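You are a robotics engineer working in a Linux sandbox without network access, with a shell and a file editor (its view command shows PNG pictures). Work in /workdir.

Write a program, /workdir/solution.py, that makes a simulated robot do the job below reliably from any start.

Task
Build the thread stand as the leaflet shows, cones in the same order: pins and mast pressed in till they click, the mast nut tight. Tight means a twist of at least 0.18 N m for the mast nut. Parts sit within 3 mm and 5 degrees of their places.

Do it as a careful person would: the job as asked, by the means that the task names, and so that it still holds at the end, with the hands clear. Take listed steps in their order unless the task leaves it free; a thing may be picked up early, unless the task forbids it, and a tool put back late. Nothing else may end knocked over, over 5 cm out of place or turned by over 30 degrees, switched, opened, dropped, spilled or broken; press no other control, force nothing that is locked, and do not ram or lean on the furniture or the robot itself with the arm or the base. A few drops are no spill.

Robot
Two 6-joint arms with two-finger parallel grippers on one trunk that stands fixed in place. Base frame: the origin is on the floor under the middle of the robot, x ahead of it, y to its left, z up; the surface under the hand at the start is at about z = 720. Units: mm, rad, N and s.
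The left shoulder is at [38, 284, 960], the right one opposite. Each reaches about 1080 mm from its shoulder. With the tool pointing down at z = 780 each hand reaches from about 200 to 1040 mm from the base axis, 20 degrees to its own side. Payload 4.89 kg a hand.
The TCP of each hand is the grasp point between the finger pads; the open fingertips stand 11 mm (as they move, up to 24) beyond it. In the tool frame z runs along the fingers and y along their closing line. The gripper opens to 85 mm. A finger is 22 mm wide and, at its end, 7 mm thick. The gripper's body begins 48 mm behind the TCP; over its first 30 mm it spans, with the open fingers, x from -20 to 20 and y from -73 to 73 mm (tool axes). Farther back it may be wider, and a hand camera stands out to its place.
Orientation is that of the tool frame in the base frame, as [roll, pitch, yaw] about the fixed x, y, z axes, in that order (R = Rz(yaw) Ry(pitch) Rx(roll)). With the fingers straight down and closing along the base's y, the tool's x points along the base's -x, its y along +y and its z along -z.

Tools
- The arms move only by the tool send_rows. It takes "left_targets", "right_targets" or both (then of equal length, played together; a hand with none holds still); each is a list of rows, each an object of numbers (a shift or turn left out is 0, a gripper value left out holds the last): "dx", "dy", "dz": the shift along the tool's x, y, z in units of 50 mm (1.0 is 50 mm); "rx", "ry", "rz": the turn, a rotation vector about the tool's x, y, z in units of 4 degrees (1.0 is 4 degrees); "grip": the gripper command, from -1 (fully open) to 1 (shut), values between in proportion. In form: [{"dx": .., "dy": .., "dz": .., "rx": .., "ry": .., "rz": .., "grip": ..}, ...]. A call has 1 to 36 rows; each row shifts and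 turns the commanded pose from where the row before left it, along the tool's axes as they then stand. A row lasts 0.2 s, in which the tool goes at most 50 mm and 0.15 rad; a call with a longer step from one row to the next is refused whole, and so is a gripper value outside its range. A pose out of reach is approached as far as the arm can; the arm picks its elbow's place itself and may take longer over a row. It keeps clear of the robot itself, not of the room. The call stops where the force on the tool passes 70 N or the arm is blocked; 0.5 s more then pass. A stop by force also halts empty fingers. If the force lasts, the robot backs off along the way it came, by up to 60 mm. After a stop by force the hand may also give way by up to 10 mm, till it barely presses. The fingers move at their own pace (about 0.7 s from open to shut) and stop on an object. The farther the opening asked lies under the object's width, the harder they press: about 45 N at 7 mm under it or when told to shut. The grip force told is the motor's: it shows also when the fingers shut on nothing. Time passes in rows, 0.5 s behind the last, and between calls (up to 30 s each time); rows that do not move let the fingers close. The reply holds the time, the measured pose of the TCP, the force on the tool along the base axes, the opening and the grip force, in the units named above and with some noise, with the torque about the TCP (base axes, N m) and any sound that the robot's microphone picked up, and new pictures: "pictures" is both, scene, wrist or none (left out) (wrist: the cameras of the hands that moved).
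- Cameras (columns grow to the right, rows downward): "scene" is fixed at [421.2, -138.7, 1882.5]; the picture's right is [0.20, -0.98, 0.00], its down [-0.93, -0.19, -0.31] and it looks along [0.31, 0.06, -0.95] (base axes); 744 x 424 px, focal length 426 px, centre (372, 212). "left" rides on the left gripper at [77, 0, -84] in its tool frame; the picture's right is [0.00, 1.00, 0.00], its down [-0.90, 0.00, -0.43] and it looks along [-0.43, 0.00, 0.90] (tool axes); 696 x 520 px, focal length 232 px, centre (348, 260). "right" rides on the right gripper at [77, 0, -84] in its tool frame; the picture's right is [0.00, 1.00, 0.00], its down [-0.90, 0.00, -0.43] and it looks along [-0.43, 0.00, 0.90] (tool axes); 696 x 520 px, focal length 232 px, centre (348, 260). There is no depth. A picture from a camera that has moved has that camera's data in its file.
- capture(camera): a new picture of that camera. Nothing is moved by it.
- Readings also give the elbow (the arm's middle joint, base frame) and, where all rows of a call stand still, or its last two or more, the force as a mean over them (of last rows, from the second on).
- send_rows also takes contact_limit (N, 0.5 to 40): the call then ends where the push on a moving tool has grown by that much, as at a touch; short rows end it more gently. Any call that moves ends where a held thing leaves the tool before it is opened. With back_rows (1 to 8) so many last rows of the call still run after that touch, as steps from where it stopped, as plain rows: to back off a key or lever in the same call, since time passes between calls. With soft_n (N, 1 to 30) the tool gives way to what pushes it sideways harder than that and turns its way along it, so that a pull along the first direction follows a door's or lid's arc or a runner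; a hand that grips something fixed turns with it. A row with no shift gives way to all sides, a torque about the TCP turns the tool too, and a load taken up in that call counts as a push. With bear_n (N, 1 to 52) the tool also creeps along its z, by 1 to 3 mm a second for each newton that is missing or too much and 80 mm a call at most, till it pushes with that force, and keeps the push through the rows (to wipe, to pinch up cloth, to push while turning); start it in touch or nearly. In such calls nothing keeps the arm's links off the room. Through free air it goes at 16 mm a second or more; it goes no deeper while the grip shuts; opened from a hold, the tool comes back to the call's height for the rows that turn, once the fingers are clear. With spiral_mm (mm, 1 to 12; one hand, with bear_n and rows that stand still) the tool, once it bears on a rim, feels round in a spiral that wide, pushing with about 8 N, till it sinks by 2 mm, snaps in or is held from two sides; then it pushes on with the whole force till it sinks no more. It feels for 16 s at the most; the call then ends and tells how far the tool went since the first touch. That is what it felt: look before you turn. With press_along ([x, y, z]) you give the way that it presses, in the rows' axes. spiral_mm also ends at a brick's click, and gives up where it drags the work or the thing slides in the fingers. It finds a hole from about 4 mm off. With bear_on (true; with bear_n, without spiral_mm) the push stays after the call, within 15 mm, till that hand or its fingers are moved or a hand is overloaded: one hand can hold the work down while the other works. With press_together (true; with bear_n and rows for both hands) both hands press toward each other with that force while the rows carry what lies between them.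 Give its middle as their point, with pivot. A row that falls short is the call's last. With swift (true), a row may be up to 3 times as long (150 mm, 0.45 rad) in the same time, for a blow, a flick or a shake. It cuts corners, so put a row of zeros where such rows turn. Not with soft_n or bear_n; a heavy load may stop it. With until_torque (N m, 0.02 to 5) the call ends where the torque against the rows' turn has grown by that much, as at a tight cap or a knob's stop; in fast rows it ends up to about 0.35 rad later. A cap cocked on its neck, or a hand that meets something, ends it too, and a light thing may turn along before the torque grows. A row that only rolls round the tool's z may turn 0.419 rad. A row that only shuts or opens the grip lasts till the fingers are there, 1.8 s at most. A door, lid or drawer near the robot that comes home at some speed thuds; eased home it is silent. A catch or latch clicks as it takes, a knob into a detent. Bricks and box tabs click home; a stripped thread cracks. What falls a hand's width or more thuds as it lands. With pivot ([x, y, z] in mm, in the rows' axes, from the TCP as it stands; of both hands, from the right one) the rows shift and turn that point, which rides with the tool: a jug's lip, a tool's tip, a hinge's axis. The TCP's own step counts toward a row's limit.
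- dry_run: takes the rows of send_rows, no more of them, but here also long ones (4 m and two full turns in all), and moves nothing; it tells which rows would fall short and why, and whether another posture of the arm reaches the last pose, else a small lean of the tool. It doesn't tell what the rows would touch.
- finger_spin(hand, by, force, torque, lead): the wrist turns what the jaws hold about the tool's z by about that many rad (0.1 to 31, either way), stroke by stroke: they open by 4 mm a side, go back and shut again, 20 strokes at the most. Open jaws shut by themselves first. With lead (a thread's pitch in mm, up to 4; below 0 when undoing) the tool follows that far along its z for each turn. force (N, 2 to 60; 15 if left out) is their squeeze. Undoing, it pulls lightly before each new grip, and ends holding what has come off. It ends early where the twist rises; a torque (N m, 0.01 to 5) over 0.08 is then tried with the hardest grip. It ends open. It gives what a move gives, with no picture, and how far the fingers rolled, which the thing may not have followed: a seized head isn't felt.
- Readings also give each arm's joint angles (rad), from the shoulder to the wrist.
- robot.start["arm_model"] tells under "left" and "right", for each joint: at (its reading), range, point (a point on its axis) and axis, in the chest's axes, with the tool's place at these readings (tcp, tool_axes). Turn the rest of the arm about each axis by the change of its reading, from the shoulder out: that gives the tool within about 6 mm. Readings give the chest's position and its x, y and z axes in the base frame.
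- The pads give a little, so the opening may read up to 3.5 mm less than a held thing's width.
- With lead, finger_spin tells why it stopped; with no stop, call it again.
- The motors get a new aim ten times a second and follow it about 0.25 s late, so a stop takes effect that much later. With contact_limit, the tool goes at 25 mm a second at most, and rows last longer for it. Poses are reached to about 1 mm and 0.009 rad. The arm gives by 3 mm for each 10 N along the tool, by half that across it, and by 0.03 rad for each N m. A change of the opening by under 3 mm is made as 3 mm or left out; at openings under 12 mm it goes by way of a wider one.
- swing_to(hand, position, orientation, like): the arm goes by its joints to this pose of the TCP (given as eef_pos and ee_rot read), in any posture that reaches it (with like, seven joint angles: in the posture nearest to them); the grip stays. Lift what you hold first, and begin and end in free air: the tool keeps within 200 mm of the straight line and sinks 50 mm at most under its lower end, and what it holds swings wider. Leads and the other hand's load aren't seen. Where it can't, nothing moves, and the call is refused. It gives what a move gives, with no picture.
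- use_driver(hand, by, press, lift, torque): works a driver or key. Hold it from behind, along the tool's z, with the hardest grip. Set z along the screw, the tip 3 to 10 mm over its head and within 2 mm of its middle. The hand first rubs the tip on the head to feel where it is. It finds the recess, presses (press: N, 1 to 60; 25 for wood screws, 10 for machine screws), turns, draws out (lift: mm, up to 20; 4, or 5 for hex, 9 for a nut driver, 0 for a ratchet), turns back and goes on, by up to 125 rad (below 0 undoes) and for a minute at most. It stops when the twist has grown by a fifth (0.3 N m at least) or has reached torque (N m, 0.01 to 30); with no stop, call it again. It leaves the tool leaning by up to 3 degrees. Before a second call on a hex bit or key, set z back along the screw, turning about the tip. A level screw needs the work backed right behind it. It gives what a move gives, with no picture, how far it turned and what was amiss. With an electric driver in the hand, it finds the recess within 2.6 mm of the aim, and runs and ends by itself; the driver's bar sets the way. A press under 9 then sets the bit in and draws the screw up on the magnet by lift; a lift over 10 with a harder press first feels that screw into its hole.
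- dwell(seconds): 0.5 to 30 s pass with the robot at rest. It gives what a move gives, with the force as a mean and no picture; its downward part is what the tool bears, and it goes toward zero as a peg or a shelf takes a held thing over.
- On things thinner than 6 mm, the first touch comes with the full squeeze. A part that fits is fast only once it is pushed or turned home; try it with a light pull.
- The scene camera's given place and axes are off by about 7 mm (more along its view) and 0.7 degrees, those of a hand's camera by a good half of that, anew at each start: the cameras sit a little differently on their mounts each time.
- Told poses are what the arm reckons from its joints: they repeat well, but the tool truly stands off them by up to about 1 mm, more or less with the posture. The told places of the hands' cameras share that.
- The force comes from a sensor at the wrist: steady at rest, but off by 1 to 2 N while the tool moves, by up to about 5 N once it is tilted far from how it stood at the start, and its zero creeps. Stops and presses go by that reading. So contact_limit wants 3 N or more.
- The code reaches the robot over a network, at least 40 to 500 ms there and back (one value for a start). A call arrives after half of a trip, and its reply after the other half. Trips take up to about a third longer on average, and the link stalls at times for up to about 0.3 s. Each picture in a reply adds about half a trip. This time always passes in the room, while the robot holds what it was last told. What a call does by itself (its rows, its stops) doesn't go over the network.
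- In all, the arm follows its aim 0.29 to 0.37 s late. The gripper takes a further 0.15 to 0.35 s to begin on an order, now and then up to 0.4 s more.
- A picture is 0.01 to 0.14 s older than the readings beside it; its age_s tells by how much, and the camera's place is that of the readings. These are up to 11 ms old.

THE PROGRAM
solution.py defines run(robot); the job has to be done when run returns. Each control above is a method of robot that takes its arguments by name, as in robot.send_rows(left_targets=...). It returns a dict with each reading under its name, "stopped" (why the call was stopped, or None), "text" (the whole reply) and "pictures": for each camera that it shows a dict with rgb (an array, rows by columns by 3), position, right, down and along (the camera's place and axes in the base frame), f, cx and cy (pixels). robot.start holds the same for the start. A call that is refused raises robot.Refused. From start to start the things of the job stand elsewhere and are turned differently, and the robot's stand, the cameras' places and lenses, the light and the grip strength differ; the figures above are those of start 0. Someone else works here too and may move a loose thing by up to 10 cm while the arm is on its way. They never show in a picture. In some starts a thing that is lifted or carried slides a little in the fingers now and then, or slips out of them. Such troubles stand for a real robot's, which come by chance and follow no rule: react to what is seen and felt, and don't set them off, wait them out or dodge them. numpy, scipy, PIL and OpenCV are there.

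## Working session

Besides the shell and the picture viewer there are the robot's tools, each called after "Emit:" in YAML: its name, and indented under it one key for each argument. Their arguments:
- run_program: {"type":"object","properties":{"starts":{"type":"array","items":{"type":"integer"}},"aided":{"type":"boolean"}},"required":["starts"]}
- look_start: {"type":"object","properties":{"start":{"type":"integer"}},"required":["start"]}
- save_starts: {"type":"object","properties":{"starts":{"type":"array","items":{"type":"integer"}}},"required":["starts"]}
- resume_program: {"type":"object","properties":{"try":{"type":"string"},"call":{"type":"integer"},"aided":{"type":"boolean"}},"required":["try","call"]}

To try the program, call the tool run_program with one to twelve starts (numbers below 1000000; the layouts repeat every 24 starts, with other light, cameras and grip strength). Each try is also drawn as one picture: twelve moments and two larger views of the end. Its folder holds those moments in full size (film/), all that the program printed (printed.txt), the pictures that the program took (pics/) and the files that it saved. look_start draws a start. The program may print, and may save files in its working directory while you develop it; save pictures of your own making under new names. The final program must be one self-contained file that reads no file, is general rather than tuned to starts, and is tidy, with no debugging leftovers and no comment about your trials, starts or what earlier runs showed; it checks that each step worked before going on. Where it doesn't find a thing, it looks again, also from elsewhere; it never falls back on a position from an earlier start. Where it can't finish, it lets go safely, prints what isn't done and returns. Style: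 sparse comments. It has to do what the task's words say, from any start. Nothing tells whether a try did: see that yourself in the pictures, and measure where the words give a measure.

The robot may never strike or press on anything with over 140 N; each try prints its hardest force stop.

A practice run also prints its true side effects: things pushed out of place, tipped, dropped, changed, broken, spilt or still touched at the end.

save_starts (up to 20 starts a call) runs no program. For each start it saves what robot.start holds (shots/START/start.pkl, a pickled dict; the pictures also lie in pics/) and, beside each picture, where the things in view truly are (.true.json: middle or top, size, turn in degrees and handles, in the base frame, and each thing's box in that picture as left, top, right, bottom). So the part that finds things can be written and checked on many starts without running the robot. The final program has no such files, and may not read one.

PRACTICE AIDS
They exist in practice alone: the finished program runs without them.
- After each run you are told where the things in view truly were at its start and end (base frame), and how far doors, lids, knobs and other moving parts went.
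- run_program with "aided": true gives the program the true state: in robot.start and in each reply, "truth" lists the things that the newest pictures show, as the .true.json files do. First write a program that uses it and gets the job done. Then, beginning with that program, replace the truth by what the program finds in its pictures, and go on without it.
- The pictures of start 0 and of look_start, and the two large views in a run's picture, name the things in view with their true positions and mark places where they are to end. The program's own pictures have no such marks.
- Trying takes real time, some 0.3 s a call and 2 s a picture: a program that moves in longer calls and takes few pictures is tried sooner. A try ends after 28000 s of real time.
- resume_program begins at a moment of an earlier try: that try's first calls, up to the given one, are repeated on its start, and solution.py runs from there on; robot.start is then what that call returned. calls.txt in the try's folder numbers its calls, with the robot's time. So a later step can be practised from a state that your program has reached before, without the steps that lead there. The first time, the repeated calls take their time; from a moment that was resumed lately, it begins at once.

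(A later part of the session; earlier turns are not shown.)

```bash
cd /workdir && sed -n 1,360p src/f_job.py
```

```text
# ---------------------------------------------------------------- the job

# Poses of the left hand, z over the table; the right hand mirrors them.
STATIONS = ((640, 430, 340, 0, 0), (620, 110, 340, 0, 0), (800, 90, 340, 0, 0), (830, 400, 340, 0, 0),
            (930, 480, 340, 2.7, -0.35), (930, 160, 340, 2.5, -0.35))
MORE_STATIONS = ((500, 200, 340, 0, 0), (740, 260, 340, 0, 0), (700, 600, 340, 0, 0), (900, 330, 340, 2.6, -0.2))
HOME = (480, 600, 370, 0, 0)
CHECK_POSES = ((0, 0, 210), (0, 0.45, 180), (1.5, 0.1, 180), (2.6, 0, 220), (-1.5, 0.1, 180), (-0.3, -0.25, 180))
BENEATH = {HOLDER: (PIN_TOP, SEATS[PIN].level), MAST: (SOCKET, 0),
           GUIDE: (MAST, SEATS[MAST].level), NUT: (GUIDE, SEATS[GUIDE].level)}
PECKS = ((0, 0), (1, 0), (-1, 0), (0, 1), (0, -1), (2, 0), (-2, 0), (1, 1), (-1, -1), (1, -1), (-1, 1), (3, 0), (-3, 0))
NUT_TORQUE = 0.3
PATIENCE, SEARCHES = 30, 4  # steps without a part being mounted, and searches in vain


class Hands:
    """Moving, looking, taking and putting down."""

    def __init__(self, robot):
        self.robot, self.bench = robot, Bench()
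        self.arms = [Arm(robot, side) for side in ("left", "right")]
        self.duds = []  # places where a part was sought or gripped in vain
        self.attempts = 0  # at mounting the part in hand

    def move(self, arm, *corners, **options):
        """Returns whether the hand touched something."""
        stopped = arm.follow(*corners, **options)
        if stopped and "as much as was asked" not in stopped: note("stop", stopped[:90], arm.p, arm.force)  #DEV
        if arm.held and not arm.gripping():
            arm.wait(1)
            if not arm.gripping():
                lost, arm.held = arm.load(), None
                note("LOST", lost, lost.p, arm.width, arm.squeeze, arm.reply.get("heard"))  #DEV
                arm.jaws(arm.hold[0].opening)
                self.ascend(arm)
                raise Trouble(f"the {lost} slipped out of the fingers")
        if arm.held and "left the tool" in str(stopped) and len(corners) == 1:  # it only slid
            return self.move(arm, *corners, **options)
        if stopped and "contact_limit" not in options:
            raise Trouble(f"the {arm.side} arm was stopped: {stopped}")
        return bool(stopped)

    def ascend(self, arm):
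        """Straight up, till the hand is over anything that may stand on the table."""
        self.move(arm, *self.bench.climb(arm, arm.aim, HEADROOM))

    def station(self, arm, pose):
        return moved(np.array(pose) * [1, arm.sign, 1, arm.sign, 1], self.bench.z * UP)

    def park(self, *arms):
        for arm in arms:
            if norm(arm.p - self.station(arm, HOME)[:3]) > 20:
                across, down, gap = self.bench.route(arm, self.station(arm, HOME), arm.width)
                self.cross(arm, across + down, gap)

    def cross(self, arm, corners, gap, **options):
        """Follows a planned way, feeling along it if it is tight."""
        if gap < 3: note("tight route", gap, arm.q, corners[-1])  #DEV
        if gap < -8 or self.move(arm, *corners, **options, **({"contact_limit": 8} if gap < 0 else {})):
            raise Trouble(f"something is in the way of the {arm.side} arm")
        arm.anchor()

    def travel(self, arm, goal, width):
        """Takes an empty hand to a place over the goal; returns the corners of the way down."""
        self.park(*[other for other in self.arms if other is not arm])
        across, down, gap = self.bench.route(arm, goal, max(width, arm.width))
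        self.cross(arm, across, gap)
        if abs(width - arm.width) > 3:
            arm.jaws(width)
        return down or [goal]

    def go(self, arm, goal, width=85):
        self.move(arm, *self.travel(arm, goal, width))

    def carry(self, arm, goal):
        self.cross(arm, *self.bench.low_route(arm, goal), step=26)

    def look(self, arm):
        return View(arm.picture(), arm)

    def look_from(self, arm, q):
        self.go(arm, q)
        return self.look(arm)

    def locate(self, thing, view):
        """Refits a thing that should be in view, or what carries it."""
        bench, thing = self.bench, thing.on or thing
        found, match = refit(thing, [view], bench, [t for t in bench.things if t.on is thing])
        note("locate", thing, found.p - thing.p, wrap(found.yaw - thing.yaw) * 100, match)  #DEV
        if thing.kind is BASE and match < 0.65:
            found = find_slab(BASE, [view], Plan(thing.p[:2], (340, 340), 4.0), thing.p[2])
            if found and mismatch(found, thing) > 6:
                bench.put(thing, found)
                raise Trouble("the base has moved")
        elif match > 0.4 and mismatch(found, thing) < 25:
            bench.put(thing, found)
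        else:
            if thing.kind in PARTS:
                bench.things.remove(thing)
            raise Trouble(f"the {thing} is not where it was")

    def reach_for(self, way, width):
        """Takes the fingers down to the way's pose, as corrected by two looks at the part."""
        arm, part, before = way.arm, way.part, copy.copy(way.part)
        self.bench.failed.append(way.q)
        down = self.travel(arm, backed_off(way.q, 70), width)
        self.locate(part, self.look(arm))
        self.move(arm, *down)
        arm.anchor()
        self.locate(part, self.look(arm))
        turn = part.R @ before.R.T
        q = np.r_[part.p + turn @ (way.q[:3] - before.p), way.q[3] + np.arctan2(turn[1, 0], turn[0, 0]), way.q[4]]
        self.move(arm, backed_off(q, 55))
        arm.idle_force = arm.force
        touched = self.move(arm, q, contact_limit=6)
        note("reach", part, arm.side, q, arm.p - q[:3], touched, arm.force)  #DEV
        if norm(arm.p - q[:3]) > 4:
            self.move(arm, backed_off(q, 70))
            raise Trouble(f"the hand met something on its way to the {part}")
        if touched:
            self.relax(arm)

    def grasp(self, way):
        bench, arm, part, grip = self.bench, way.arm, way.part, way.hold[0]
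        self.reach_for(way, grip.opening)
        arm.jaws(max(grip.width - grip.pinch, 0))
        arm.shut_width = arm.width
        note("grasp", part, arm.width, arm.squeeze, arm.force)  #DEV
        if not (arm.gripping() and -grip.give < arm.width - grip.width < 2.5):
            arm.jaws(grip.opening)
            self.move(arm, backed_off(arm.aim, 70))
            if part.kind in PARTS:
                bench.things.remove(part)
                self.duds.append(part.middle)
            raise Trouble(f"the fingers did not close on the {part}")
        bench.failed.pop()

    def pick(self, way):
        arm, part = way.arm, way.part
        self.grasp(way)
        arm.held, arm.hold = as_held(part, way.hold[0], arm), way.hold
        self.bench.things.remove(part)
        self.attempts = 0
        self.move(arm, moved(arm.aim, self.bench.rise(part) * (part.axis if part.on else UP)))

    def lower(self, arm, place):
        """Lowers the load till it touches; returns its height over the place."""
        self.move(arm, moved(arm.aim, UP * (place.p[2] - arm.load().p[2] - 2)), contact_limit=5)
        note("lower", arm.load().p - place.p, arm.force, arm.clicked)  #DEV
        return arm.load().p[2] - place.p[2]

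    def push(self, arm, force):
        """Pushes down till the force has grown by that much, unless a click has been heard."""
        if not arm.clicked:
            self.move(arm, moved(arm.aim, -UP * (12 + force / 2)), step=2, contact_limit=force)
            note("push", arm.p, arm.force, arm.clicked)  #DEV

    def relax(self, arm):
        """Takes the push off the work."""
        for _ in range(3):
            push = arm.force[2] - arm.idle_force[2]
            if push < 3:
                break
            self.move(arm, moved(arm.aim, UP * push / 2.2))
        arm.sync()

    def release(self, arm, part):
        arm.held = None
        self.relax(arm)
        arm.jaws(arm.hold[0].width + 12)
        self.move(arm, withdrawn(arm.aim, self.bench.way_out(part)))

    def put_down(self, way):
        arm, spot = way.arm, way.part
        self.carry(arm, holding(arm, spot, way.q[3], 25))
        arm.idle_force = arm.force
        self.lower(arm, spot)
        self.bench.things.append(spot)
        self.release(arm, spot)


class Stocktaker(Hands):
    """Finding out where everything is, at the start and after a mishap."""

    def __init__(self, robot):
        super().__init__(robot)
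        self.base = Thing(BASE, np.zeros(3))
        for kind in PARTS:
            for y, colour in zip((0,) if kind in (MAST, GUIDE, NUT) else PLACES, CONE_ORDER):
                self.bench.seats.append(Thing(kind, np.array([0.0, y, SEATS[kind].level]),
                                              colour=colour if kind is CONE else "", on=self.base, mounted=True))
        self.views, self.stock = [], []  # the last survey in which all was accounted for, and what it showed
        self.strays, self.futile = [], 0  # parts found again, and searches in a row that left one missing

    def sweep(self, arm, stations):
        return [self.look_from(arm, self.station(arm, pose)) for pose in stations]

    def survey(self, stations=STATIONS):
        return [view for arm in self.arms for view in self.sweep(arm, stations)]

    def check_camera(self, arm):
        """Surveys the arm's side and calibrates its camera on the guide."""
        z, views = self.bench.z, self.sweep(arm, STATIONS)
        table = Plan((700, 0), (250, 400), 10).level(z)
        arm.table_colour = np.median([np.median(v.sample(v.rgb, table)[v.shows(table)], 0) for v in views[:4]], 0)
        guide = find_guide(views, Plan(), z + 18) or find_guide(self.sweep(arm, MORE_STATIONS), Plan(), z + 18)
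        if guide is None:
            raise Trouble("the guide was not found")
        bearing = arm.bearing(guide.p)
        spot = (arm.shoulder + heading(bearing) * min(apart(guide.p, arm.shoulder), 740))[:2]
        self.go(arm, np.r_[spot, z + 340, bearing, 0])
        close = []
        for yaw, tilt, height in CHECK_POSES:
            self.move(arm, np.r_[spot, z + height, bearing + yaw, tilt])
            close.append(self.look(arm))
        self.move(arm, np.r_[spot, z + 340, bearing, 0])
        arm.camera_fix, eyelets = calibrate(close, guide)
        arm.table = eyelets - 28
        for view in views:
            view.refresh()
        self.views += views
        note("camera", arm.side, arm.camera_fix, arm.table)  #DEV
        dev.pickle.dump({a.side: (a.camera_fix, a.table or 720, a.table_colour) for a in self.arms}, open("cal.pkl", "wb"))  #DEV

    def missing(self):
        """The seats for which no part is known."""
        parts = [t for kind in PARTS for t in self.bench.loose(kind)] + [arm.held for arm in self.arms if arm.held]
        names, seats = [str(part) for part in parts], []
        for seat in self.bench.seats:
            if str(seat) in names:
                names.remove(str(seat))
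            else:
                seats.append(seat)
        return seats

    def take_stock(self):
        """Finds the kit as it is laid out at the start."""
        bench = self.bench
        bench.z = np.mean([arm.table for arm in self.arms])
        self.find_kit(self.views)
        if self.missing() or not bench.one(LEAFLET):
            self.find_kit(self.views + self.survey(MORE_STATIONS))
        if not (bench.one(BASE) and bench.one(RACK)):
            self.views = self.survey()
            raise Trouble("the base or the rack was not found")
        self.remember(self.views)

    def find_kit(self, views):
        bench, z, coarse, fine = self.bench, self.bench.z, Plan(cell=4.0), Plan()
        base, rack = find_slab(BASE, views, coarse, z), find_slab(RACK, views, coarse, z)
        bench.things = []
        if not (base and rack):
            return
        bench.put(self.base, base)
        bench.things += [self.base, rack] + self.rack_places(PIN, rack) + self.rack_places(MAST, rack)
        leaflet = find_leaflet(views, coarse, z, base)
        for kind in (PAD, HOLDER, CONE, NUT):
            for part in find_upright(kind, views, fine, z + 18 * (kind is PAD)):
                printed = leaflet and leaflet.distance(part.p) < 10
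                twice = any(apart(t.p, part.p) < 25 for t in bench.things if t.kind in PARTS)
                if str(part) in map(str, self.missing()) and not (printed or twice):
                    bench.things.append(part)
        bench.things += pad_board(bench.all(PAD), z)
        guide = find_guide(views, fine, z + 18)
        if guide:
            guide = fit(nearest(views, guide.p), guide, (3, 2, 1.5))[0]
            bench.things += [guide, Thing(CRADLE, guide.at(0, 0, -18), guide.R)]
            bench.things += [Thing(TRESTLE, guide.at(0, y, -18), guide.R) for y in (-82, 82)]
        bench.wall = max([t.p[0] + 45 for t in bench.things] + [leaflet.p[0] + 150 if leaflet else rack.p[0] + 200])
        bench.things += [leaflet] if leaflet else []

    @staticmethod
    def rack_places(kind, rack):
        holes = {PIN: RACK_PINS, MAST: (RACK_MAST,)}.get(kind, ())
        return [Thing(kind, rack.at(0, y, RACK_FLOOR), rack.R, on=rack) for y in holes]

    def remember(self, views):
        self.views, self.stock = views, [copy.copy(thing) for thing in self.bench.things]
        note("stock", [(str(t), t.p[:2].round()) for t in self.stock if t.kind in PARTS + (BASE,) and not t.mounted], "missing", list(map(str, self.missing())))  #DEV

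    def review(self):
        """Looks the table over again, and searches for the parts that are not where they were."""
        bench, views = self.bench, self.survey()
        for thing in list(bench.things):
            if thing.kind in PARTS + (BASE, RACK) and not thing.on:
                blockers = [t for t in bench.things if t.kind in PARTS and t is not thing]
                near = nearest(views, thing.middle)
                found, match = refit(thing, near, bench, blockers)
                if thing.kind in PARTS:
                    if match < 0.25 or match < 0.45 and colour_seen(thing, near) < 0.1:
                        note("pruned", thing, thing.p, match)  #DEV
                        bench.things.remove(thing)
                elif match > 0.6:
                    bench.put(thing, found)
                else:
                    bench.put(thing, find_slab(thing.kind, views, Plan(cell=4.0), bench.z) or thing)
        for seat in self.missing():
            self.seek(seat, views, self.views)
        if self.missing():
            more = self.survey(MORE_STATIONS)
            for seat in self.missing():
                self.seek(seat, more, [])
        self.futile = self.futile + 1 if self.missing() else 0
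        if not self.missing():
            self.remember(views)

    def berths(self, wanted):
        """The holes and posts into or onto which a part like this may have fallen."""
        bench = self.bench
        places = self.rack_places(wanted.kind, bench.one(RACK))
        if wanted.kind is bench.seats[0].kind:
            places += [Thing(s.kind, s.p, s.R, wanted.colour, s.on) for s in bench.seats if s.kind is wanted.kind]
        return [place for place in places if all(apart(place.p, t.p) > 6 for t in bench.all(wanted.kind))]

    def seek(self, wanted, views, earlier):
        bench = self.bench
        known = [t for t in bench.things if t.kind in PARTS + (LEAFLET,)]
        gone = [t for t in self.stock if t.kind in PARTS and not any(
            k.kind is t.kind and norm(k.p - t.p) < 4 for k in known)]
        news = [view.news(old, gone, known) for view, old in itertools.zip_longest(views, earlier)]
        berths = self.berths(wanted)
        guesses = guess_strays(wanted, news, bench) + [(novelty(place, news) - 0.3, place) for place in berths]
        guesses, leads = sorted(guesses, key=lambda g: -g[0]), []
        while guesses:
            score, spot = guesses[0][0], guesses[0][1].middle
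            near = [guess for _, guess in guesses if apart(guess.middle, spot) < 35]
            guesses = [g for g in guesses if g[1] not in near]
            part, match = recognise(near, nearest(views, spot), bench)
            leads.append(((score + 2 * match) * 0.65 ** sum(apart(spot, dud) < 35 for dud in self.duds), part, near))
        leads.sort(key=lambda lead: -lead[0])
        leads = [a for i, a in enumerate(leads) if all(apart(a[1].middle, b[1].middle) > 20 for b in leads[:i])]
        note("guesses", wanted, [(p.middle.round(), round(float(s), 2)) for s, p, _ in leads[:6]])  #DEV
        suspects = [lead[1] for lead in leads[:5]] + [Thing(SHEAF, t.p) if t.kind is MAST else t for t in berths]
        best, found = 0.55, None
        for score, part, near in leads[:3]:
            close = self.inspect(part, suspects)
            if len(close) < 2:
                close += nearest(views, part.middle)[:1]
            part, match = recognise([part] + near, close, bench, 4)
            note("recognised", part, part.middle, part.axis.round(2).tolist(), match, score, bool(part.on))  #DEV
            if match > 0.37 - 0.05 * self.futile and match + score / 4 > best:
                best, found = match + score / 4, part
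            if best > 0.75:
                break
            self.duds.append(near[0].middle)
        if found:
            self.adopt(found)

    def inspect(self, thing, suspects):
        """Close views of a thing from three sides."""
        bench = self.bench
        height = max(150, 0.7 * np.ptp(thing.kind.skin, axis=0).max(), 1.25 * np.ptp(thing.skin[:, 2]))
        bench.suspects = suspects
        try:
            rounds = [[bench.vantage(arm, thing.middle, arm.bearing(thing.p) + turn, height)
                       for turn in (np.pi, 1.2, -1.2)] for arm in self.arms]
            ways = min(rounds, key=lambda ways: sum(min(way.cost, 30) for way in ways))
            views = [self.look_from(way.arm, way.q) for way in ways
```

```bash
cd /workdir && sed -n 361,700p src/f_job.py
```

```text
                     if way.cost < np.inf and bench.route(way.arm, way.q, 85)[2] > 3]
        finally:
            bench.suspects = []
        self.ascend(ways[0].arm)
        return views

    def adopt(self, part):
        """A part that only needs to lie on its seat may stay if it is found there."""
        for seat in self.bench.seats:
            if str(seat) == str(part) and part.kind in (PAD, HOLDER, CONE, GUIDE) and mismatch(part, seat) < 4:
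                return self.bench.fill(seat)
        self.bench.things.append(part)
        self.strays.append(part)


class Job(Stocktaker):
    def __init__(self, robot):
        super().__init__(robot)
        self.doubt = False
        self.prepared_for = None

    def seats_for(self, kind):
        return [seat for seat in self.bench.seats if seat.kind is kind]

    # ---- mounting

    def approach(self, way):
        """Brings the load just over its seat, aiming at what it has to go on or in."""
        arm, seat, yaw = way.arm, way.part, way.q[3]
        fitting = SEATS[seat.kind]
        side = heading(yaw + np.pi / 2)
        aside = 45 * side * np.sign(side @ (arm.shoulder - seat.p)) * (seat.kind in (HOLDER, GUIDE))
        self.carry(arm, moved(holding(arm, seat, yaw, fitting.hover), aside))
        view = self.look(arm)
        self.locate(seat, view)
        place = copy.copy(seat)
        if seat.kind in BENEATH:
            kind, level = BENEATH[seat.kind]
            expected = Thing(kind, seat.p + UP * (level - fitting.level), seat.R)
            found, match = fit([view], expected, (5, 3, 2, 1.5), leeway=(3, 3, 1))
            note("under", expected, found.p - expected.p, match)  #DEV
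            if match > 0.55 and apart(found.p, expected.p) < 5:
                place.p = place.p + found.p - expected.p
        self.move(arm, holding(arm, place, yaw, fitting.hover))
        arm.idle_force = arm.force
        if not self.move(arm, holding(arm, place, yaw, fitting.entry + 5), contact_limit=5):
            arm.settle(place.p, arm.held.p)

    def peck(self, arm, seat, sure=False):
        """One try at the seat; returns how high over it the load stops."""
        height = self.lower(arm, seat)
        if seat.kind in PRESSED:
            self.push(arm, 20 if sure or height < SEATS[seat.kind].caught else 14)
        return arm.load().p[2] - seat.p[2]

    def insert(self, arm, seat):
        """Lets the load down, trying round the aim till it clicks or sinks in. It may have slid in the fingers."""
        fitting, aim, tries = SEATS[seat.kind], arm.aim.copy(), []
        for ahead, aside in PECKS:
            q = moved(aim, spin(aim[3]) @ [ahead, aside, 0] * fitting.step)
            if tries:
                self.move(arm, moved(arm.aim, UP * (aim[2] - arm.aim[2])), q)
            tries.append((self.peck(arm, seat), q))
            if arm.clicked or seat.kind is not PIN and tries[-1][0] < fitting.caught:
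                return
            aim[2] = max(aim[2], arm.p[2] + 4 + fitting.entry * (seat.kind in PRESSED))
            low, q = min(tries, key=lambda t: t[0])
            if low < -15:
                break
            if max(height for height, _ in tries) - low > fitting.dip:
                if low < tries[-1][0]:
                    self.move(arm, moved(arm.aim, UP * (aim[2] - arm.aim[2])), np.r_[q[:2], aim[2:]])
                if self.peck(arm, seat, True) < low + fitting.dip / 2:
                    return
        self.move(arm, moved(arm.aim, UP * (aim[2] - arm.aim[2] + 10)))
        raise Trouble(f"the {seat} did not find its way into its place")

    def press(self, seat):
        """Presses a pin or the mast home with shut fingertips; returns whether it is home."""
        top, ways = seat.at(0, 0, seat.kind.height), []
        for arm in self.arms:
            yaws = arm.bearing(top) + np.radians(np.arange(-180, 181, 12))
            q = np.array([np.r_[top + UP * fingertip(0), yaw, 0] for yaw in yaws])
            others = self.bench.having([t for t in self.bench.things if apart(t.p, top) > 6 or t.kind is BASE])
            cost = others.rate(arm, np.stack([q, moved(q, 20 * UP)]), 0)
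            ways.append(Way(cost.min(), arm, q=q[cost.argmin()]))
        way = cheapest(ways)
        if way.cost == np.inf:
            return False
        arm = way.arm
        self.go(arm, moved(way.q, 20 * UP), 0)
        arm.settle(top)
        arm.clicked = False
        touched = self.move(arm, moved(arm.aim, -25 * UP), contact_limit=5)
        if touched:
            self.push(arm, 36)
            self.push(arm, 12)
        home = touched and (arm.clicked or abs(arm.p[2] - way.q[2]) < 1.2)
        self.move(arm, moved(way.q, 20 * UP))
        return home

    def screw(self, arm, way, most, **options):
        """Turns the nut till the twist rises; returns how far the fingers rolled and why they stopped."""
        rolled, stopped = 0.0, None
        while not stopped and rolled < most:
            reply = arm.read(self.robot.finger_spin(hand=arm.side, by=12 * way, force=20, lead=float(way), **options))
            rolled, stopped = rolled + max(abs(reply["fingers rolled"]), 1), reply["stopped"]
            note("spin", arm.p, arm.q[3], rolled, stopped, reply.get("heard"))  #DEV
        arm.sync()
        return rolled, str(stopped)

    def tighten(self, arm):
        """Returns whether the nut ran down its whole thread and came tight; if not, it is undone."""
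        arm.held = None
        rolled, stopped = self.screw(arm, 1, 70, torque=NUT_TORQUE)
        tight = rolled > 25 and "rose to the torque" in stopped
        if not tight:
            self.screw(arm, -1, 44)
        return tight

    def mount(self, arm):
        bench, kind = self.bench, arm.held.kind
        seats = [seat for seat in self.seats_for(bench.seats[0].kind) if str(seat) == str(arm.held)]
        way = cheapest(w for seat in seats for w in bench.ways(arm, seat, [arm.hold], True))
        self.attempts += 1
        if way.cost == np.inf or self.attempts > 2:
            return self.get_rid(arm)
        seat = way.part
        bench.failed.append(way.q)
        arm.clicked = False
        try:
            self.approach(way)
            self.insert(arm, seat)
        except Trouble:
            if not (kind in PRESSED and arm.clicked):
                raise
        bench.failed.pop()
        home = self.tighten(arm) if kind is NUT else arm.clicked
        standing = Thing(kind, seat.p, seat.R, seat.colour, self.base)
        bench.things.append(standing)
        self.release(arm, seat)
        if kind in PRESSED:
            home = home or self.press(seat)
        elif kind is not NUT:
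            bench.things.remove(standing)
            found, match = fit([self.look(arm)], seat, (4, 2.5, 1.5))
            note("verify", seat, found.p - seat.p, wrap(found.yaw - seat.yaw) * 100, match)  #DEV
            home = match > 0.45 and apart(found.p, seat.p) < 4.5
        if not home:
            raise Trouble(f"the {seat} is not home")
        bench.things = [thing for thing in bench.things if thing is not standing]
        bench.fill(seat)

    # ---- making room and reach

    def get_rid(self, arm):
        spots = self.bench.free_spots(arm.load(), self.views)
        way = cheapest(w for spot in spots for w in self.bench.ways(arm, spot, [arm.hold], True))
        if way.cost == np.inf:
            raise Trouble(f"there is no room to put the {arm.held} down")
        self.put_down(way)

    def set_aside(self, part, later, worth=np.inf):
        """Moves a part to a free spot from which it can be taken to its seat later, if that costs less than worth."""
        later, options = later.having([t for t in later.things if t is not part]), []
        spots = list(self.bench.free_spots(part, self.views))
        for spot in spots:
            there = self.bench.transfer(self.arms, [part], [spot])
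            if total_cost(there) < np.inf:
                onward = total_cost(later.transfer(self.arms, [spot], self.seats_for(part.kind)))
                if onward == np.inf and needs_standing(spot):  # it can be stood up in a further move
                    onward = 30 + total_cost(later.transfer(self.arms, [spot], [s for s in spots if s.upright]))
                if onward < worth:
                    options.append((total_cost(there) + onward + 8 * needs_standing(spot), there))
        if options:
            take, give = min(options, key=lambda option: option[0])[1]
            note("aside", part, give.part.p, take.cost + give.cost, take.arm.side, take.q, give.q)  #DEV
            self.pick(take)
            self.put_down(give)
        return bool(options)

    def make_room(self, way, others):
        """Moves the one of these parts that is most in the way."""
        if way.cost == np.inf or not others:
            return False
        path = np.r_[[backed_off(way.q, 70), way.q], between(way.q, moved(way.q, way.stroke), 15)]
        other = min(others, key=lambda t: self.bench.having([t]).clearance(way.arm, path, way.hold[0].opening).min())
        note("make room", other)  #DEV
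        return self.set_aside(other, self.bench)

    def shove(self, way):
        note("shove", way.part, way.cost, way.arm and way.arm.side, way.q, way.stroke)  #DEV
        if way.cost == np.inf:
            return False
        arm = way.arm
        self.reach_for(way, 0)
        self.bench.things.remove(way.part)
        self.doubt = True
        self.move(arm, moved(arm.aim, way.stroke), contact_limit=8)
        clear = moved(arm.aim, -4 * unit(way.stroke))
        self.move(arm, clear, moved(clear, 70 * UP))
        return True

    def dislodge(self, part):
        """Clears the way to a part that no grip can get at, or pushes it out into the open."""
        bench = self.bench
        others = [t for kind in PARTS for t in bench.loose(kind) if t is not part]
        cleared = bench.having([t for t in bench.things if t not in others])
        grip = cheapest(w for arm in self.arms for w in cleared.ways(arm, part, holds_for(part.kind)))
        if self.make_room(grip, others):
            return True
        shove, free_shove = (cheapest(b.shoves(self.arms, part)) for b in (bench, cleared))
        return free_shove.cost < shove.cost - 4 and self.make_room(free_shove, others) or self.shove(shove)

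    def draw_base_near(self):
        """Slides the base a little if no hand could stand upright over the mast."""
        base, bench = self.base, self.bench
        others = [t for t in bench.things if t is not base and t.on is not base]

        def stretch(shift):
            top = base.p + shift + UP * 294
            return min(arm.links(np.r_[top, arm.bearing(top), 0])["stretch"] for arm in self.arms)

        def will_do(shift):
            return stretch(shift) < MAX_STRETCH - 8 and min(t.distance(base.skin + shift).min() for t in others) > 6

        if stretch(0) < MAX_STRETCH - 1.5:
            return False
        shifts = sorted((np.array([x, y, 0]) for x in range(-120, 1, 4) for y in range(-120, 121, 4)), key=norm)
        shift = next(filter(will_do, shifts), None)
        way = cheapest(w for arm in self.arms for w in bench.ways(arm, base, holds_for(BASE)))
        note("drag", shift, way.cost)  #DEV
        if shift is None or way.cost == np.inf:
            return False
        arm = way.arm
        self.grasp(way)
        self.move(arm, moved(arm.aim, shift * (1 + 2 / norm(shift))), step=6)
        self.move(arm, arm.q)
        arm.jaws(44)
        self.move(arm, backed_off(arm.aim, 70))
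        bench.put(base, base.shifted(shift))
        self.doubt = True
        return True

    def clear_ahead(self, kind):
        """Moves a part now if it would be hard to get at once the stand is built up."""
        bench = self.bench
        before = [seat for seat in bench.seats if PARTS.index(seat.kind) < PARTS.index(kind)]
        used = {seat.kind for seat in before}
        later = bench.having([t for t in bench.things if t.mounted or t.kind not in used] + before)
        for part in bench.loose(kind) if before else ():
            cost = total_cost(later.transfer(self.arms, [part], self.seats_for(kind)))
            if cost > 9:
                return self.set_aside(part, later, cost - 4)
        return False

    # ---- deciding

    def next_part(self):
        bench, kind = self.bench, self.bench.seats[0].kind
        for seat in self.missing():
            if seat.kind is kind:
                raise Trouble(f"the {seat} was not found")
        if self.prepared_for is not kind:
            if self.draw_base_near() or self.clear_ahead(GUIDE) or self.clear_ahead(NUT):
                return
            self.prepared_for = kind
        parts = [part for part in bench.loose(kind) if part in self.strays][:1] or bench.loose(kind)
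        take, _ = bench.transfer(self.arms, parts, self.seats_for(kind))
        note("====", kind.name, take.cost, _.cost, take.arm and take.arm.side, take.q, _.q)  #DEV
        part = take.part or parts[0]
        failures = sum(apart(q, part.middle) < 80 for q in bench.failed)
        if failures % 3 == 2 and not (part.upright or part.on) and self.shove(cheapest(bench.shoves(self.arms, part))):
            return
        if (take.part is None or needs_standing(part)) and self.set_aside(part, bench):
            return
        if take.part is None:
            if self.dislodge(part):
                return
            bench.things.remove(part)
            self.duds.append(part.middle)
            raise Trouble(f"the {part} is out of reach")
        self.pick(take)

    def step(self):
        for arm in self.arms:
            if arm.table is None:
                return self.check_camera(arm)
            if arm.held:
                return self.mount(arm)
        if not self.stock:
            self.take_stock()
        elif self.doubt:
            self.review()
        else:
            return self.next_part()
        self.doubt = False

    def build(self):
        """Works till the stand is built or nothing helps any more; returns what last went wrong."""
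        idle, trouble = 0, None
        while self.bench.seats and idle < PATIENCE and self.futile < SEARCHES:
            left = len(self.bench.seats)
            try:
                self.step()
            except (Trouble, self.robot.Refused, ValueError, IndexError) as caught:
                if not isinstance(caught, Trouble): note("EXCEPTION", __import__("traceback").format_exc())  #DEV
                note("TROUBLE", caught)  #DEV
                trouble, self.doubt = caught, True
            if len(self.bench.seats) < left:
                idle, self.doubt = 0, False
            else:
                idle += 1
        return trouble

    def let_go(self):
        for arm in self.arms:
            try:
                if arm.held:
                    self.get_rid(arm)
                self.park(arm)
            except (Trouble, self.robot.Refused) as trouble:
                print(f"The {arm.side} hand could not withdraw: {trouble}.")


def run(robot):
    robot = dev.Rec(robot)  #DEV
    global REC; REC = robot  #DEV
    job = Job(robot)
    trouble = job.build()
    job.let_go()
    if job.bench.seats:
        print(f"Not finished: {trouble}. Still to mount: {', '.join(map(str, job.bench.seats))}.")
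        robot.capture(camera="scene")  #DEV
```

```bash
cd /workdir && cat src/e_plan.py
```

```text
# ---------------------------------------------------------------- planning

@dataclass(eq=False)
class Grip:
    width: float  # between the pads
    floor: float  # how far down the part the fingertips reach, from its underside
    leans: tuple  # of the hand against the part's axis, in degrees
    turn: float = 0.0  # the hand's yaw against the part's
    pinch: float = 13.0  # how far under its width the jaws are sent
    give: float = 4.0  # how far the part and the pads yield
    cost: float = 0.0
    shift: float = 0.0  # off the middle of a bar
    play: float = 20.0  # how much wider than the part the jaws open

    @property
    def opening(self):
        return self.width + self.play


@dataclass
class Way:
    """How an arm can hold or push a part where it stands."""
    cost: float
    arm: Arm = None
    part: Thing = None
    hold: tuple = None  # grip and lean
    q: np.ndarray = None
    stroke: tuple = (0, 0, 0)  # if it pushes the part


@dataclass
class Seat:
    level: float  # of the part's underside over the table
    entry: float  # how far the part slides on or in
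    hover: float  # the height over the seat at which it is brought
    caught: float  # the height under which it must have found its way
    dip: float  # a try that ends so much lower than another has found it, too
    step: float  # between tries round the aim


HEADROOM = 290
LEANS = (0, 10, 20, 30, 40, 50, 58, 66)
GRIPS = {
    BASE: [Grip(26, 27, (0,), ACROSS)],
    PIN: [Grip(10, 48, LEANS + (76, 100, 125)), Grip(10, 28, (50, 66, 90), cost=2),
          Grip(10, 66, (50, 66, 90), cost=2), Grip(10, 0, (90, 125), cost=4),
          *[Grip(10, floor, (50, 90), cost=7, play=10) for floor in (0, 28, 48, 66)]],
    PAD: [Grip(56, -3, (0, 10, 20, 30, 50), pinch=8, give=11, play=12)],
    HOLDER: [Grip(24, 25.5, LEANS), Grip(40, 4, (45, 60, 90, 135), cost=4)],
    CONE: [Grip(29.5, 101.5, LEANS), Grip(49, 55, (50, 66, 90, 120), give=6, cost=4)],
    MAST: [Grip(18, 150, (45, 55, 66), play=46), Grip(18, 150, (45, 55, 66), cost=2),
           Grip(10, 150, (45, 55, 66), ACROSS, cost=3),
           *[Grip(width, floor, (60, 90, 125), turn, cost=3 + abs(floor - 110) / 20, play=16)
             for width, turn in ((18, 0), (10, ACROSS)) for floor in (10, 60, 110, 175)]],
    GUIDE: [Grip(22, -6, (0, 10, 20, 30, 40), ACROSS),
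            *[Grip(22, -6, (0, 30, 55), ACROSS, cost=6, shift=y, play=12) for y in (-130, -70, 70, 130)]],
    NUT: [Grip(27.6, 3, (0, 10, 20, 30, 40, 50)), Grip(27.6, -3, (90, 125, 140), cost=3),
          Grip(27.6, -3, (25, 45, 65, 115, 135, 160), cost=8, play=10)],
    FINGERTIPS: [Grip(0, 1.5, (0, 20, 35, 50, 65), play=0)],
}
SEATS = {PIN: Seat(6, 12, 44, 8, 5.5, 3), PAD: Seat(18, 78, 92, 25, 50, 3), HOLDER: Seat(25, 71, 85, 16, 50, 2.2),
         CONE: Seat(25, 71, 85, 16, 50, 3.5), MAST: Seat(18.5, 26, 58, 18, 12, 2.5),
         GUIDE: Seat(233.5, 21, 35, 4, 15, 1.3), NUT: Seat(243.5, 11, 22, 9, 4.2, 1.5)}


def holds_for(kind):
    return [(grip, np.radians(lean)) for grip in GRIPS[kind]
            for lean in sorted({s * lean for lean in grip.leans for s in (1, -1)})]


def pitch_of(part, yaw):
    """How far the part's axis is tipped towards the heading."""
    return np.arctan2(heading(yaw) @ part.axis, part.axis[2])


def closing_line(part, grip):
    """The line along which the jaws must close, or None if any level one will do."""
    if not part.kind.round:
        return part.R @ heading(grip.turn + np.pi / 2)
    return unit(np.cross(UP, part.axis)) if abs(part.axis[2]) < 0.98 else None


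def squared_up(part, grip, yaw):
    """The yaw nearest to this one at which the pads lie flat on the part."""
    line = closing_line(part, grip)
    return yaw if line is None else yaw + wrap(np.arctan2(-line[0], line[1]) - yaw, np.pi)


def as_held(part, grip, arm):
    """The part in the tool's frame, once the jaws have centred it."""
    local, side = part.seen_from(arm.p, arm.R), np.array([0, 1.0, 0])
    along = max(grip.floor, 0) + 11
    axis = unit(local.axis * (1 - side))
    return Thing(part.kind, local.at(0, 0, along) * (1 - side) - along * axis,
                 np.c_[np.cross(side, axis), side, axis] @ spin(-grip.turn), part.colour)


def holding(arm, place, yaw, height):
    """The pose that holds the arm's load at this height over a place."""
    if not place.kind.round or not place.upright:
        yaw = squared_up(place, arm.hold[0], yaw)
    lean = np.arctan2(-arm.held.axis[0], -arm.held.axis[2])
    q = np.array([0, 0, 0, yaw, wrap(lean - pitch_of(place, yaw))])
    return moved(q, place.p + height * UP - tool_axes(q) @ arm.held.p)


def backed_off(q, distance):
    """Away from a grasp, such that the camera keeps a clear view of the part."""
    return np.where(q[..., 4:] > 0, moved(q, distance * UP), withdrawn(q, distance))


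class Bench:
    """What is known to stand on the table."""

    def __init__(self):
        self.z, self.wall, self.things = 720.0, np.inf, []
        self.seats = []  # the parts still to be mounted, as they are to stand, in their order
        self.failed = []  # poses at which something went wrong
        self.suspects = []  # where a lost part may be

    def all(self, kind):
        return [thing for thing in self.things if thing.kind is kind]

    def one(self, kind):
        return next(iter(self.all(kind)), None)

    def loose(self, kind):
        return [thing for thing in self.all(kind) if not thing.mounted]

    def fill(self, seat):
        self.seats.remove(seat)
        self.things.append(seat)

    def put(self, thing, found):
        """Notes where the thing was found; what it carries goes along."""
        for rider in self.things + self.seats:
            if rider.on is thing:
                self.put(rider, rider.seen_from(thing.p, thing.R).carried(found.p, found.R))
        thing.p, thing.R = found.p, found.R

    def having(self, things):
        bench = copy.copy(self)
        bench.things = things
        return bench

    def ground(self, points, margin=0.0, kinds=FLAT):
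        """The level of what lies under the points."""
        level = np.full(points.shape[:-1], self.z)
        for thing in self.things:
            if thing.kind in kinds or thing.kind is PAD and thing.mounted:
                near = apart(points, thing.p) < thing.kind.radius + margin
                local = (points[near] - thing.p) @ thing.R
                for piece in thing.kind.pieces:
                    roof = piece.roof(local, margin)
                    level[near] = np.maximum(level[near], (roof > 0) * (thing.p[2] + roof))
        return level

    def rest(self, part, posture, xy, yaw):
        """A part like this one, let down over xy till it lies as low as it can."""
        steepest = 45 if part.kind.radius > 140 else 24
        slopes = np.radians(np.arange(-steepest, steepest + 0.1, 0.5))
        turns = np.array([spin(yaw) @ pitched(slope) @ posture for slope in slopes])
        half = UP * part.kind.height / 2
        points = np.einsum("sij,nj->sni", turns, part.kind.skin - half) + np.r_[xy, 0]
        levels = (self.ground(points, -3, FLAT + (LEAFLET,)) - points[..., 2]).max(1)
        k = levels.argmin()
        return Thing(part.kind, np.r_[xy, levels[k]] - turns[k] @ half, turns[k], part.colour)

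    def spheres(self, arm, q, width, load=None):
        links, local = arm.links(q), hand_spheres(width)
        if load is not None:
            local = np.r_[local, np.c_[load.skin, np.zeros(len(load.skin))]]
        hand = q[..., None, :3] + np.einsum("...ij,kj->...ki", links["axes"], local[:, :3])
        fore = [links["bend"] + (links["elbow"] - links["bend"]) * s for s in np.linspace(0, 0.6, 5)]
        limb = np.stack([(links["wrist"] + links["bend"]) / 2, links["bend"] - 30 * links["link"],
                         fore[0] + links["outward"] * 60, *[point + links["outward"] * 127 for point in fore]], -2)
        return np.concatenate([hand, limb], -2), np.r_[local[:, 3], 52, 52, 56, [62] * len(fore)]

    def clearance(self, arm, q, width, load=None):
        """Empty fingertips may come down on the table and on flat things; the rest of the arm may not."""
        centres, radii = self.spheres(arm, q, width, load)
        radii = np.broadcast_to(radii, centres.shape[:-1])
        tips = (radii < 10) & (load is None)
        gaps = np.minimum(np.where(tips, np.inf, centres[..., 2] - self.z), self.wall - centres[..., 0])
        for thing in self.things + self.suspects:
            near = ((centres - thing.p) ** 2).sum(-1) < (thing.kind.radius + radii + 40) ** 2
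            least = np.where(tips[near] & (thing.kind in FLAT), radii[near] + 3, -np.inf)
            gaps[near] = np.minimum(gaps[near], np.maximum(thing.distance(centres[near]), least))
        return (gaps - radii).min(-1)

    def rate(self, arm, path, width):
        """The cost of working along paths of poses, each from the pose path[0]."""
        links, q = arm.links(path), path[0]
        ok = links["ok"].all(0) & (abs(links["roll"]).max(0) < MAX_ROLL - 0.08) & (abs(q[..., 4]) < 1.4)
        gap = np.full(ok.shape, -1.0)
        gap[ok] = self.clearance(arm, path[:, ok], width).min(0)
        cost = (np.maximum(24 - gap, 0) / 10) ** 2 + (np.maximum(links["stretch"].max(0) - 780, 0) / 20) ** 2
        cost += 2 * abs(q[..., 4]) + 0.1 * abs(links["roll"][0])
        for failed in self.failed:
            cost += 3 * np.exp(-(((q - failed) / [50, 50, 50, 0.5, 0.4]) ** 2).sum(-1))
        return np.where(gap > 2, cost, np.inf)

    def grasp_poses(self, part, grip, yaws, leans):
        """Poses by lean and yaw in which the part's axis runs across the pads, and which of them reach it."""
        lean, pitch = np.array(leans)[:, None, None], pitch_of(part, yaws)[:, None]
        q = np.zeros((len(leans), len(yaws), 5))
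        q[..., 3], q[..., 4:] = yaws, wrap(lean - pitch)
        axes = tool_axes(q)
        depth = 8.8 * np.clip(lean / 0.8, -1, 1) * abs(np.cos(lean))
        depth += np.clip(grip.width / 3, 6, 13) * np.sign(lean) * step_up(np.arcsin(abs(np.sin(lean))), 0.8, 1.6)
        tip = part.at(0, grip.shift, 0) + part.axis * (grip.floor + 11 * abs(np.sin(lean)))
        tip = tip + depth * (heading(yaws) * np.cos(pitch) - UP * np.sin(pitch))
        q[..., :3] = tip - fingertip(grip.width) * axes[..., 2]
        outline = np.einsum("...ij,kj->...ki", axes, finger_points(grip.width, grip.opening))
        points = np.concatenate([backed_off(q, far)[..., None, :3] + outline for far in (0, 15, 30)], -2)
        others = self.having([t for t in self.things if t.kind is not PEDESTAL or apart(t.p, part.p) > 6])
        lift = np.maximum(others.ground(points, 1.5) + 1 - points[..., 2], 0).max(-1)
        q[..., 2] += lift
        taken = part.at(0, grip.shift, min(grip.floor + 11, part.kind.height))
        return q, (lift == 0) | (points[..., 2].min(-1) + lift < taken[2] - 2.2)

    def rise(self, part):
        """How far the part must go straight up to come free."""
        threaded = any(t.kind in PRESSED and t.mounted and apart(t.p, part.p) < 8 for t in self.things)
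        return SEATS[part.kind].hover if part.kind in PRESSED or threaded and part.kind in SEATS else 20

    def ways(self, arm, part, holds, placing=False):
        """The best way for each of the holds."""
        around = self.having([t for t in self.things if t is not part and not (t.mounted and apart(t.p, part.p) < 6)])
        rise, ways = self.rise(part), []
        for grip, group in itertools.groupby(holds, key=lambda hold: hold[0]):
            leans, line = [lean for _, lean in group], closing_line(part, grip)
            yaws = arm.bearing(part.p) + np.radians(np.arange(-180, 181, 12))
            askew = 0 * yaws
            if line is not None:
                askew = np.repeat((0,) if placing or part.kind not in PARTS else (-2, -1, 0, 1, 2), 3)
                yaws = squared_up(part, grip, arm.bearing(part.p)) + np.resize((-np.pi, 0, np.pi), len(askew))
                yaws += askew * np.radians(14 if part.kind.round else 8)
            q, ok = self.grasp_poses(part, grip, yaws, leans)
            away = withdrawn(q, self.way_out(part)) if placing else backed_off(q, 70)
            path = np.stack([q, moved(q, UP * rise / 2), moved(q, UP * rise), (q + away) / 2, away])
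            cost = around.rate(arm, path, grip.opening) + grip.cost + (1.2 if part.kind.round else 3) * askew ** 2
            if part.mounted:
                ok &= (abs(q[..., 4]) < {NUT: 0.01, PAD: 0.6}.get(part.kind, 1.4)) & (grip.shift == 0)
            ok &= (cost < np.inf) & (line is None or abs(line[2]) < 0.6)
            ok[ok] = around.clearance(arm, q[ok], grip.width) > 0
            cost[~ok] = np.inf
            ways += [Way(c.min(), arm, part, (grip, lean), poses[c.argmin()]) for c, poses, lean in zip(cost, q, leans)]
        return ways

    @staticmethod
    def way_out(part):
        return {MAST: 45, NUT: 22}.get(part.kind, 30)

    def transfer(self, arms, parts, places):
        """The cheapest pair of ways, to take and to give, that brings a part to a place of its colour."""
        best, holds = (Way(np.inf), Way(np.inf)), holds_for(parts[0].kind)
        for arm in arms:
            takes = [way for part in parts for way in self.ways(arm, part, holds) if way.cost < np.inf]
            usable = [hold for hold in holds if any(take.hold == hold for take in takes)]
            gives = [way for place in places for way in self.ways(arm, place, usable, True)]
            pairs = [(a, b) for a in takes for b in gives if a.hold == b.hold and a.part.colour == b.part.colour]
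            best = min([best] + pairs, key=total_cost)
        return best

    def shoves(self, arms, part):
        """Ways to push a part clear of what hems it in, with shut fingertips."""
        around, skin, runs = self.having([t for t in self.things if t is not part]), part.skin, np.arange(0, 290, 12)
        for turn, slant in [(90, 0), (270, 0), *itertools.product((0, 180), (0, -7, 7, -14, 14))]:
            face = part.lengthwise + np.radians(turn + slant)
            strokes = runs[:, None] * heading(face)
            points = skin + UP + strokes[:, None]
            room = np.min([self.wall - points[..., 0]] + [t.distance(points) for t in around.things], 0)
            worth = np.minimum(np.percentile(room, 55, axis=1), 30) / 2 - (strokes[:, 0] + runs) / 100 - abs(slant) / 5
            jammed = np.logical_or.accumulate(room.min(1) < min(room[0].min(), 0) - 1 - runs / 25)
            worth[jammed | (runs < 40)] = -np.inf
            back = skin[skin @ heading(face) < (skin @ heading(face)).min() + 4]
            behind = np.r_[back[:, :2].mean(0), back[:, 2].min()] - 20 * heading(face)
            for arm, offset in itertools.product(arms, range(-12, 13, 2)) if worth.max() > -np.inf else ():
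                tips = Thing(FINGERTIPS, behind + offset * heading(face + ACROSS), spin(face + ACROSS))
                for way in self.ways(arm, tips, holds_for(FINGERTIPS)):
                    across, _, along = (behind + 7 * UP - way.q[:3]) @ tool_axes(way.q)
                    if way.cost < np.inf and abs(across) < 12.5 and along < fingertip(0):
                        path = way.q + np.pad(strokes + 12 * heading(face), ((0, 0), (0, 2)))
                        outline = path[:, None, :3] + finger_points(0, 0) @ tool_axes(way.q).T
                        scrapes = (around.ground(outline, 0.5) > outline[..., 2]).any(1)
                        cost = np.maximum.accumulate(np.where(scrapes, np.inf, around.rate(arm, path[None], 0))) - worth
                        stroke = path[cost.argmin(), :3] - way.q[:3]
                        yield Way(way.cost + cost.min() + abs(across) / 3, arm, part, way.hold, way.q, stroke)

    def free_spots(self, part, views):
        """Places on the bare table where the part can be put down."""
        plan = Plan((self.one(BASE).p[0] - 80, 0), (230, 420), 10.0)
        room = np.min([t.distance(plan.level(self.z + 3)) for t in self.things if t is not part], 0)
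        room = np.minimum(room, 100) * (cv2.erode(plan.blend(views, bareness, self.z), np.ones((5, 5))) > 0.6)
        bias = 0.04 * apart(plan.xy, np.array([600, 0])) + 0.03 * apart(plan.xy, part.p)
        for posture in part.kind.postures[:2]:
            half_x, half_y, _ = np.ptp(part.kind.skin @ posture.T, axis=0) / 2
            yaws = (0,) if posture is STANDING else (0, 45, 90, 135) if part.kind is GUIDE else (90, 180, 270)
            for yaw in np.radians(yaws):
                shape = plan.stencil(half_x + 20, boxed(half_x + 5, half_y + 5), yaw) > 0.3
                least = cv2.erode(room, shape.astype(np.uint8), borderValue=0)
                for xy, _ in plan.peaks(np.where(least > 25, least + 50 - bias, 0), 1, 90, 10 // len(yaws)):
                    yield self.rest(part, posture, xy, yaw)

    def vantage(self, arm, point, direction, nearest):
        """The way to look down at the point from that side, from as near as is safe."""
        height, yaw, tilt = np.meshgrid(nearest + np.array([0, 50, 110, 180, 260]),
                                        arm.bearing(point) + np.radians(np.arange(-150, 151, 30)),
                                        (-0.6, -0.3, 0, 0.3, 0.6), indexing="ij")
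        sight = height[..., None] * (UP + 0.45 * heading(direction))
        q = np.concatenate([point + sight, np.stack([yaw, tilt], -1)], -1)
        axes = tool_axes(q)
        q[..., :3] -= axes @ CAMERA
        x, y, z = np.moveaxis(np.einsum("...ij,...i->...j", axes, -sight), -1, 0)
        cost = self.rate(arm, q[None], 85) + height / 60 + 0.5 * abs(yaw - arm.bearing(point))
        line = point + sight[..., None, :] * np.linspace(0.15, 0.8, 14)[:, None]
        cost += 4 * (np.min([t.distance(line) for t in self.things], 0).min(-1) < 6)
        cost[(x < -0.45 * z) | (x > 0.1 * z) | (abs(y) > 0.8 * z) | (q[..., 2] < self.z + 70)] = np.inf
        best = np.unravel_index(cost.argmin(), cost.shape)
        return Way(cost[best], arm, q=q[best])

    def climb(self, arm, q, level):
        """Up from q till the hand is that high over the table, drawing in where the arm is too short."""
        centres, radii = self.spheres(arm, q, arm.width)
        rise = max(self.z + level - (centres[:, 2] - radii).min(), 0)
        poses, inward = [q], -heading(arm.bearing(q))
        for _ in range(int(np.ceil(rise / 30))):
            q = moved(q, UP * rise / np.ceil(rise / 30))
            for _ in range(40):
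                if arm.links(q)["stretch"] < MAX_STRETCH - 4:
                    break
                q = moved(q, 4 * inward)
            poses.append(q)
        return poses

    def route(self, arm, goal, width):
        """A free way for an empty hand: the corners up and across, the corners down, and its least clearance."""
        routes, detours = [], ((0, 1), (80, 1), (200, 1), (120, 0), (-120, 0))
        for level, (pull, tilt) in itertools.product((150, 200, HEADROOM), detours):
            out, down = self.climb(arm, arm.aim, level), self.climb(arm, goal, level)[::-1]
            across = [moved(q, -pull * heading(arm.bearing(q))) * [1, 1, 1, 1, tilt]
                      for q in (out[-1], down[0]) if pull]
            corners = out + across + down
            poses = np.concatenate([between(a, b, 14, 0.07) for a, b in zip(corners, corners[1:])])
            gaps, strained = self.clearance(arm, poses, width), ~arm.links(poses)["ok"][5:]
            cost = (np.maximum(30 - gaps, 0) ** 2).sum() + 1e4 * ((gaps < 1).sum() + strained.sum()) + 8 * len(poses)
            routes.append((cost, out[1:] + across + down[:1], down[1:], gaps[2:-2].min(initial=np.inf)))
        return min(routes, key=lambda route: route[0])[1:]

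    def low_route(self, arm, goal):
        """The corners of a way that keeps the load low and clear of everything, and its least clearance."""
        routes = []
        for lag, dip in ((1, 0), (4, 0), (0.3, 0), (1, 1)):
            routes.append(self.lattice_route(arm, goal, lag, dip))
            if routes[-1][1] > 2:
                break
        return max(routes, key=lambda route: route[1])

    def lattice_route(self, arm, goal, lag, dip, cell=25.0):
        """With a lag over 1 the hand tilts late on its way; with a dip it stands upright halfway."""
        rise = round((goal[2] - arm.aim[2]) / cell)
        line = np.r_[[arm.aim], between(arm.aim, moved(goal, -UP * rise * cell), cell, 0.12)]
        share = np.linspace(0, 1, len(line))
        line[:, 4] = (arm.aim[4] + (goal[4] - arm.aim[4]) * share ** lag) * (1 - dip * np.sin(np.pi * share))
        aside = heading(np.arctan2(*(goal - arm.aim)[1::-1]) + np.pi / 2)
        floors = list(range(min(rise, 0) - 4, max(rise, 0) + 8))
        q = line[:, None, None] + [[np.r_[cell * (j * aside + k * UP), 0, 0] for k in floors] for j in range(-7, 8)]
        heights = q[..., 2] + (tool_axes(q)[..., 2, :] @ arm.held.skin.T).min(-1) - self.z
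        gaps, open_ = np.full(heights.shape, -99.0), arm.links(q)["ok"] & (heights > 0)
        gaps[open_] = self.clearance(arm, q[open_], arm.width, arm.held)
        cost = 1 + abs(heights) / 40 + (np.maximum(30 - gaps, 0) / 6) ** 2 + 500 * (gaps < 6)
        first, last = (0, 7, floors.index(0)), (len(line) - 1, 7, floors.index(rise))
        nodes = cheapest_path(q * [1, 1, 1, 200, 200], cost, first, last)
        return q[nodes][1:], gaps[nodes][1:-1].min(initial=np.inf)


def cheapest_path(points, cost, start, goal):
    """The indices of the path through a lattice that costs least, at this cost per length."""
    cells, edges = np.indices(cost.shape).reshape(3, -1).T, []
    for step in itertools.product((-1, 0, 1), repeat=3):
        a = cells[((cells + step >= 0) & (cells + step < cost.shape)).all(1)]
        a, b = tuple(a.T), tuple((a + step).T)
        edges.append([(norm(points[a] - points[b], axis=1) + 0.1) * (cost[a] + cost[b]),
                      np.ravel_multi_index(a, cost.shape), np.ravel_multi_index(b, cost.shape)])
    weights, a, b = (np.concatenate(column) for column in zip(*edges))
    onward = dijkstra(coo_matrix((weights, (a, b))), indices=np.ravel_multi_index(goal, cost.shape),
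                      return_predecessors=True)[1]
    path = [np.ravel_multi_index(start, cost.shape)]
    while onward[path[-1]] >= 0:
        path.append(onward[path[-1]])
    return np.unravel_index(path, cost.shape)


def cheapest(ways):
    return min(ways, key=lambda way: way.cost, default=Way(np.inf))


def total_cost(ways):
    return sum(way.cost for way in ways)
```

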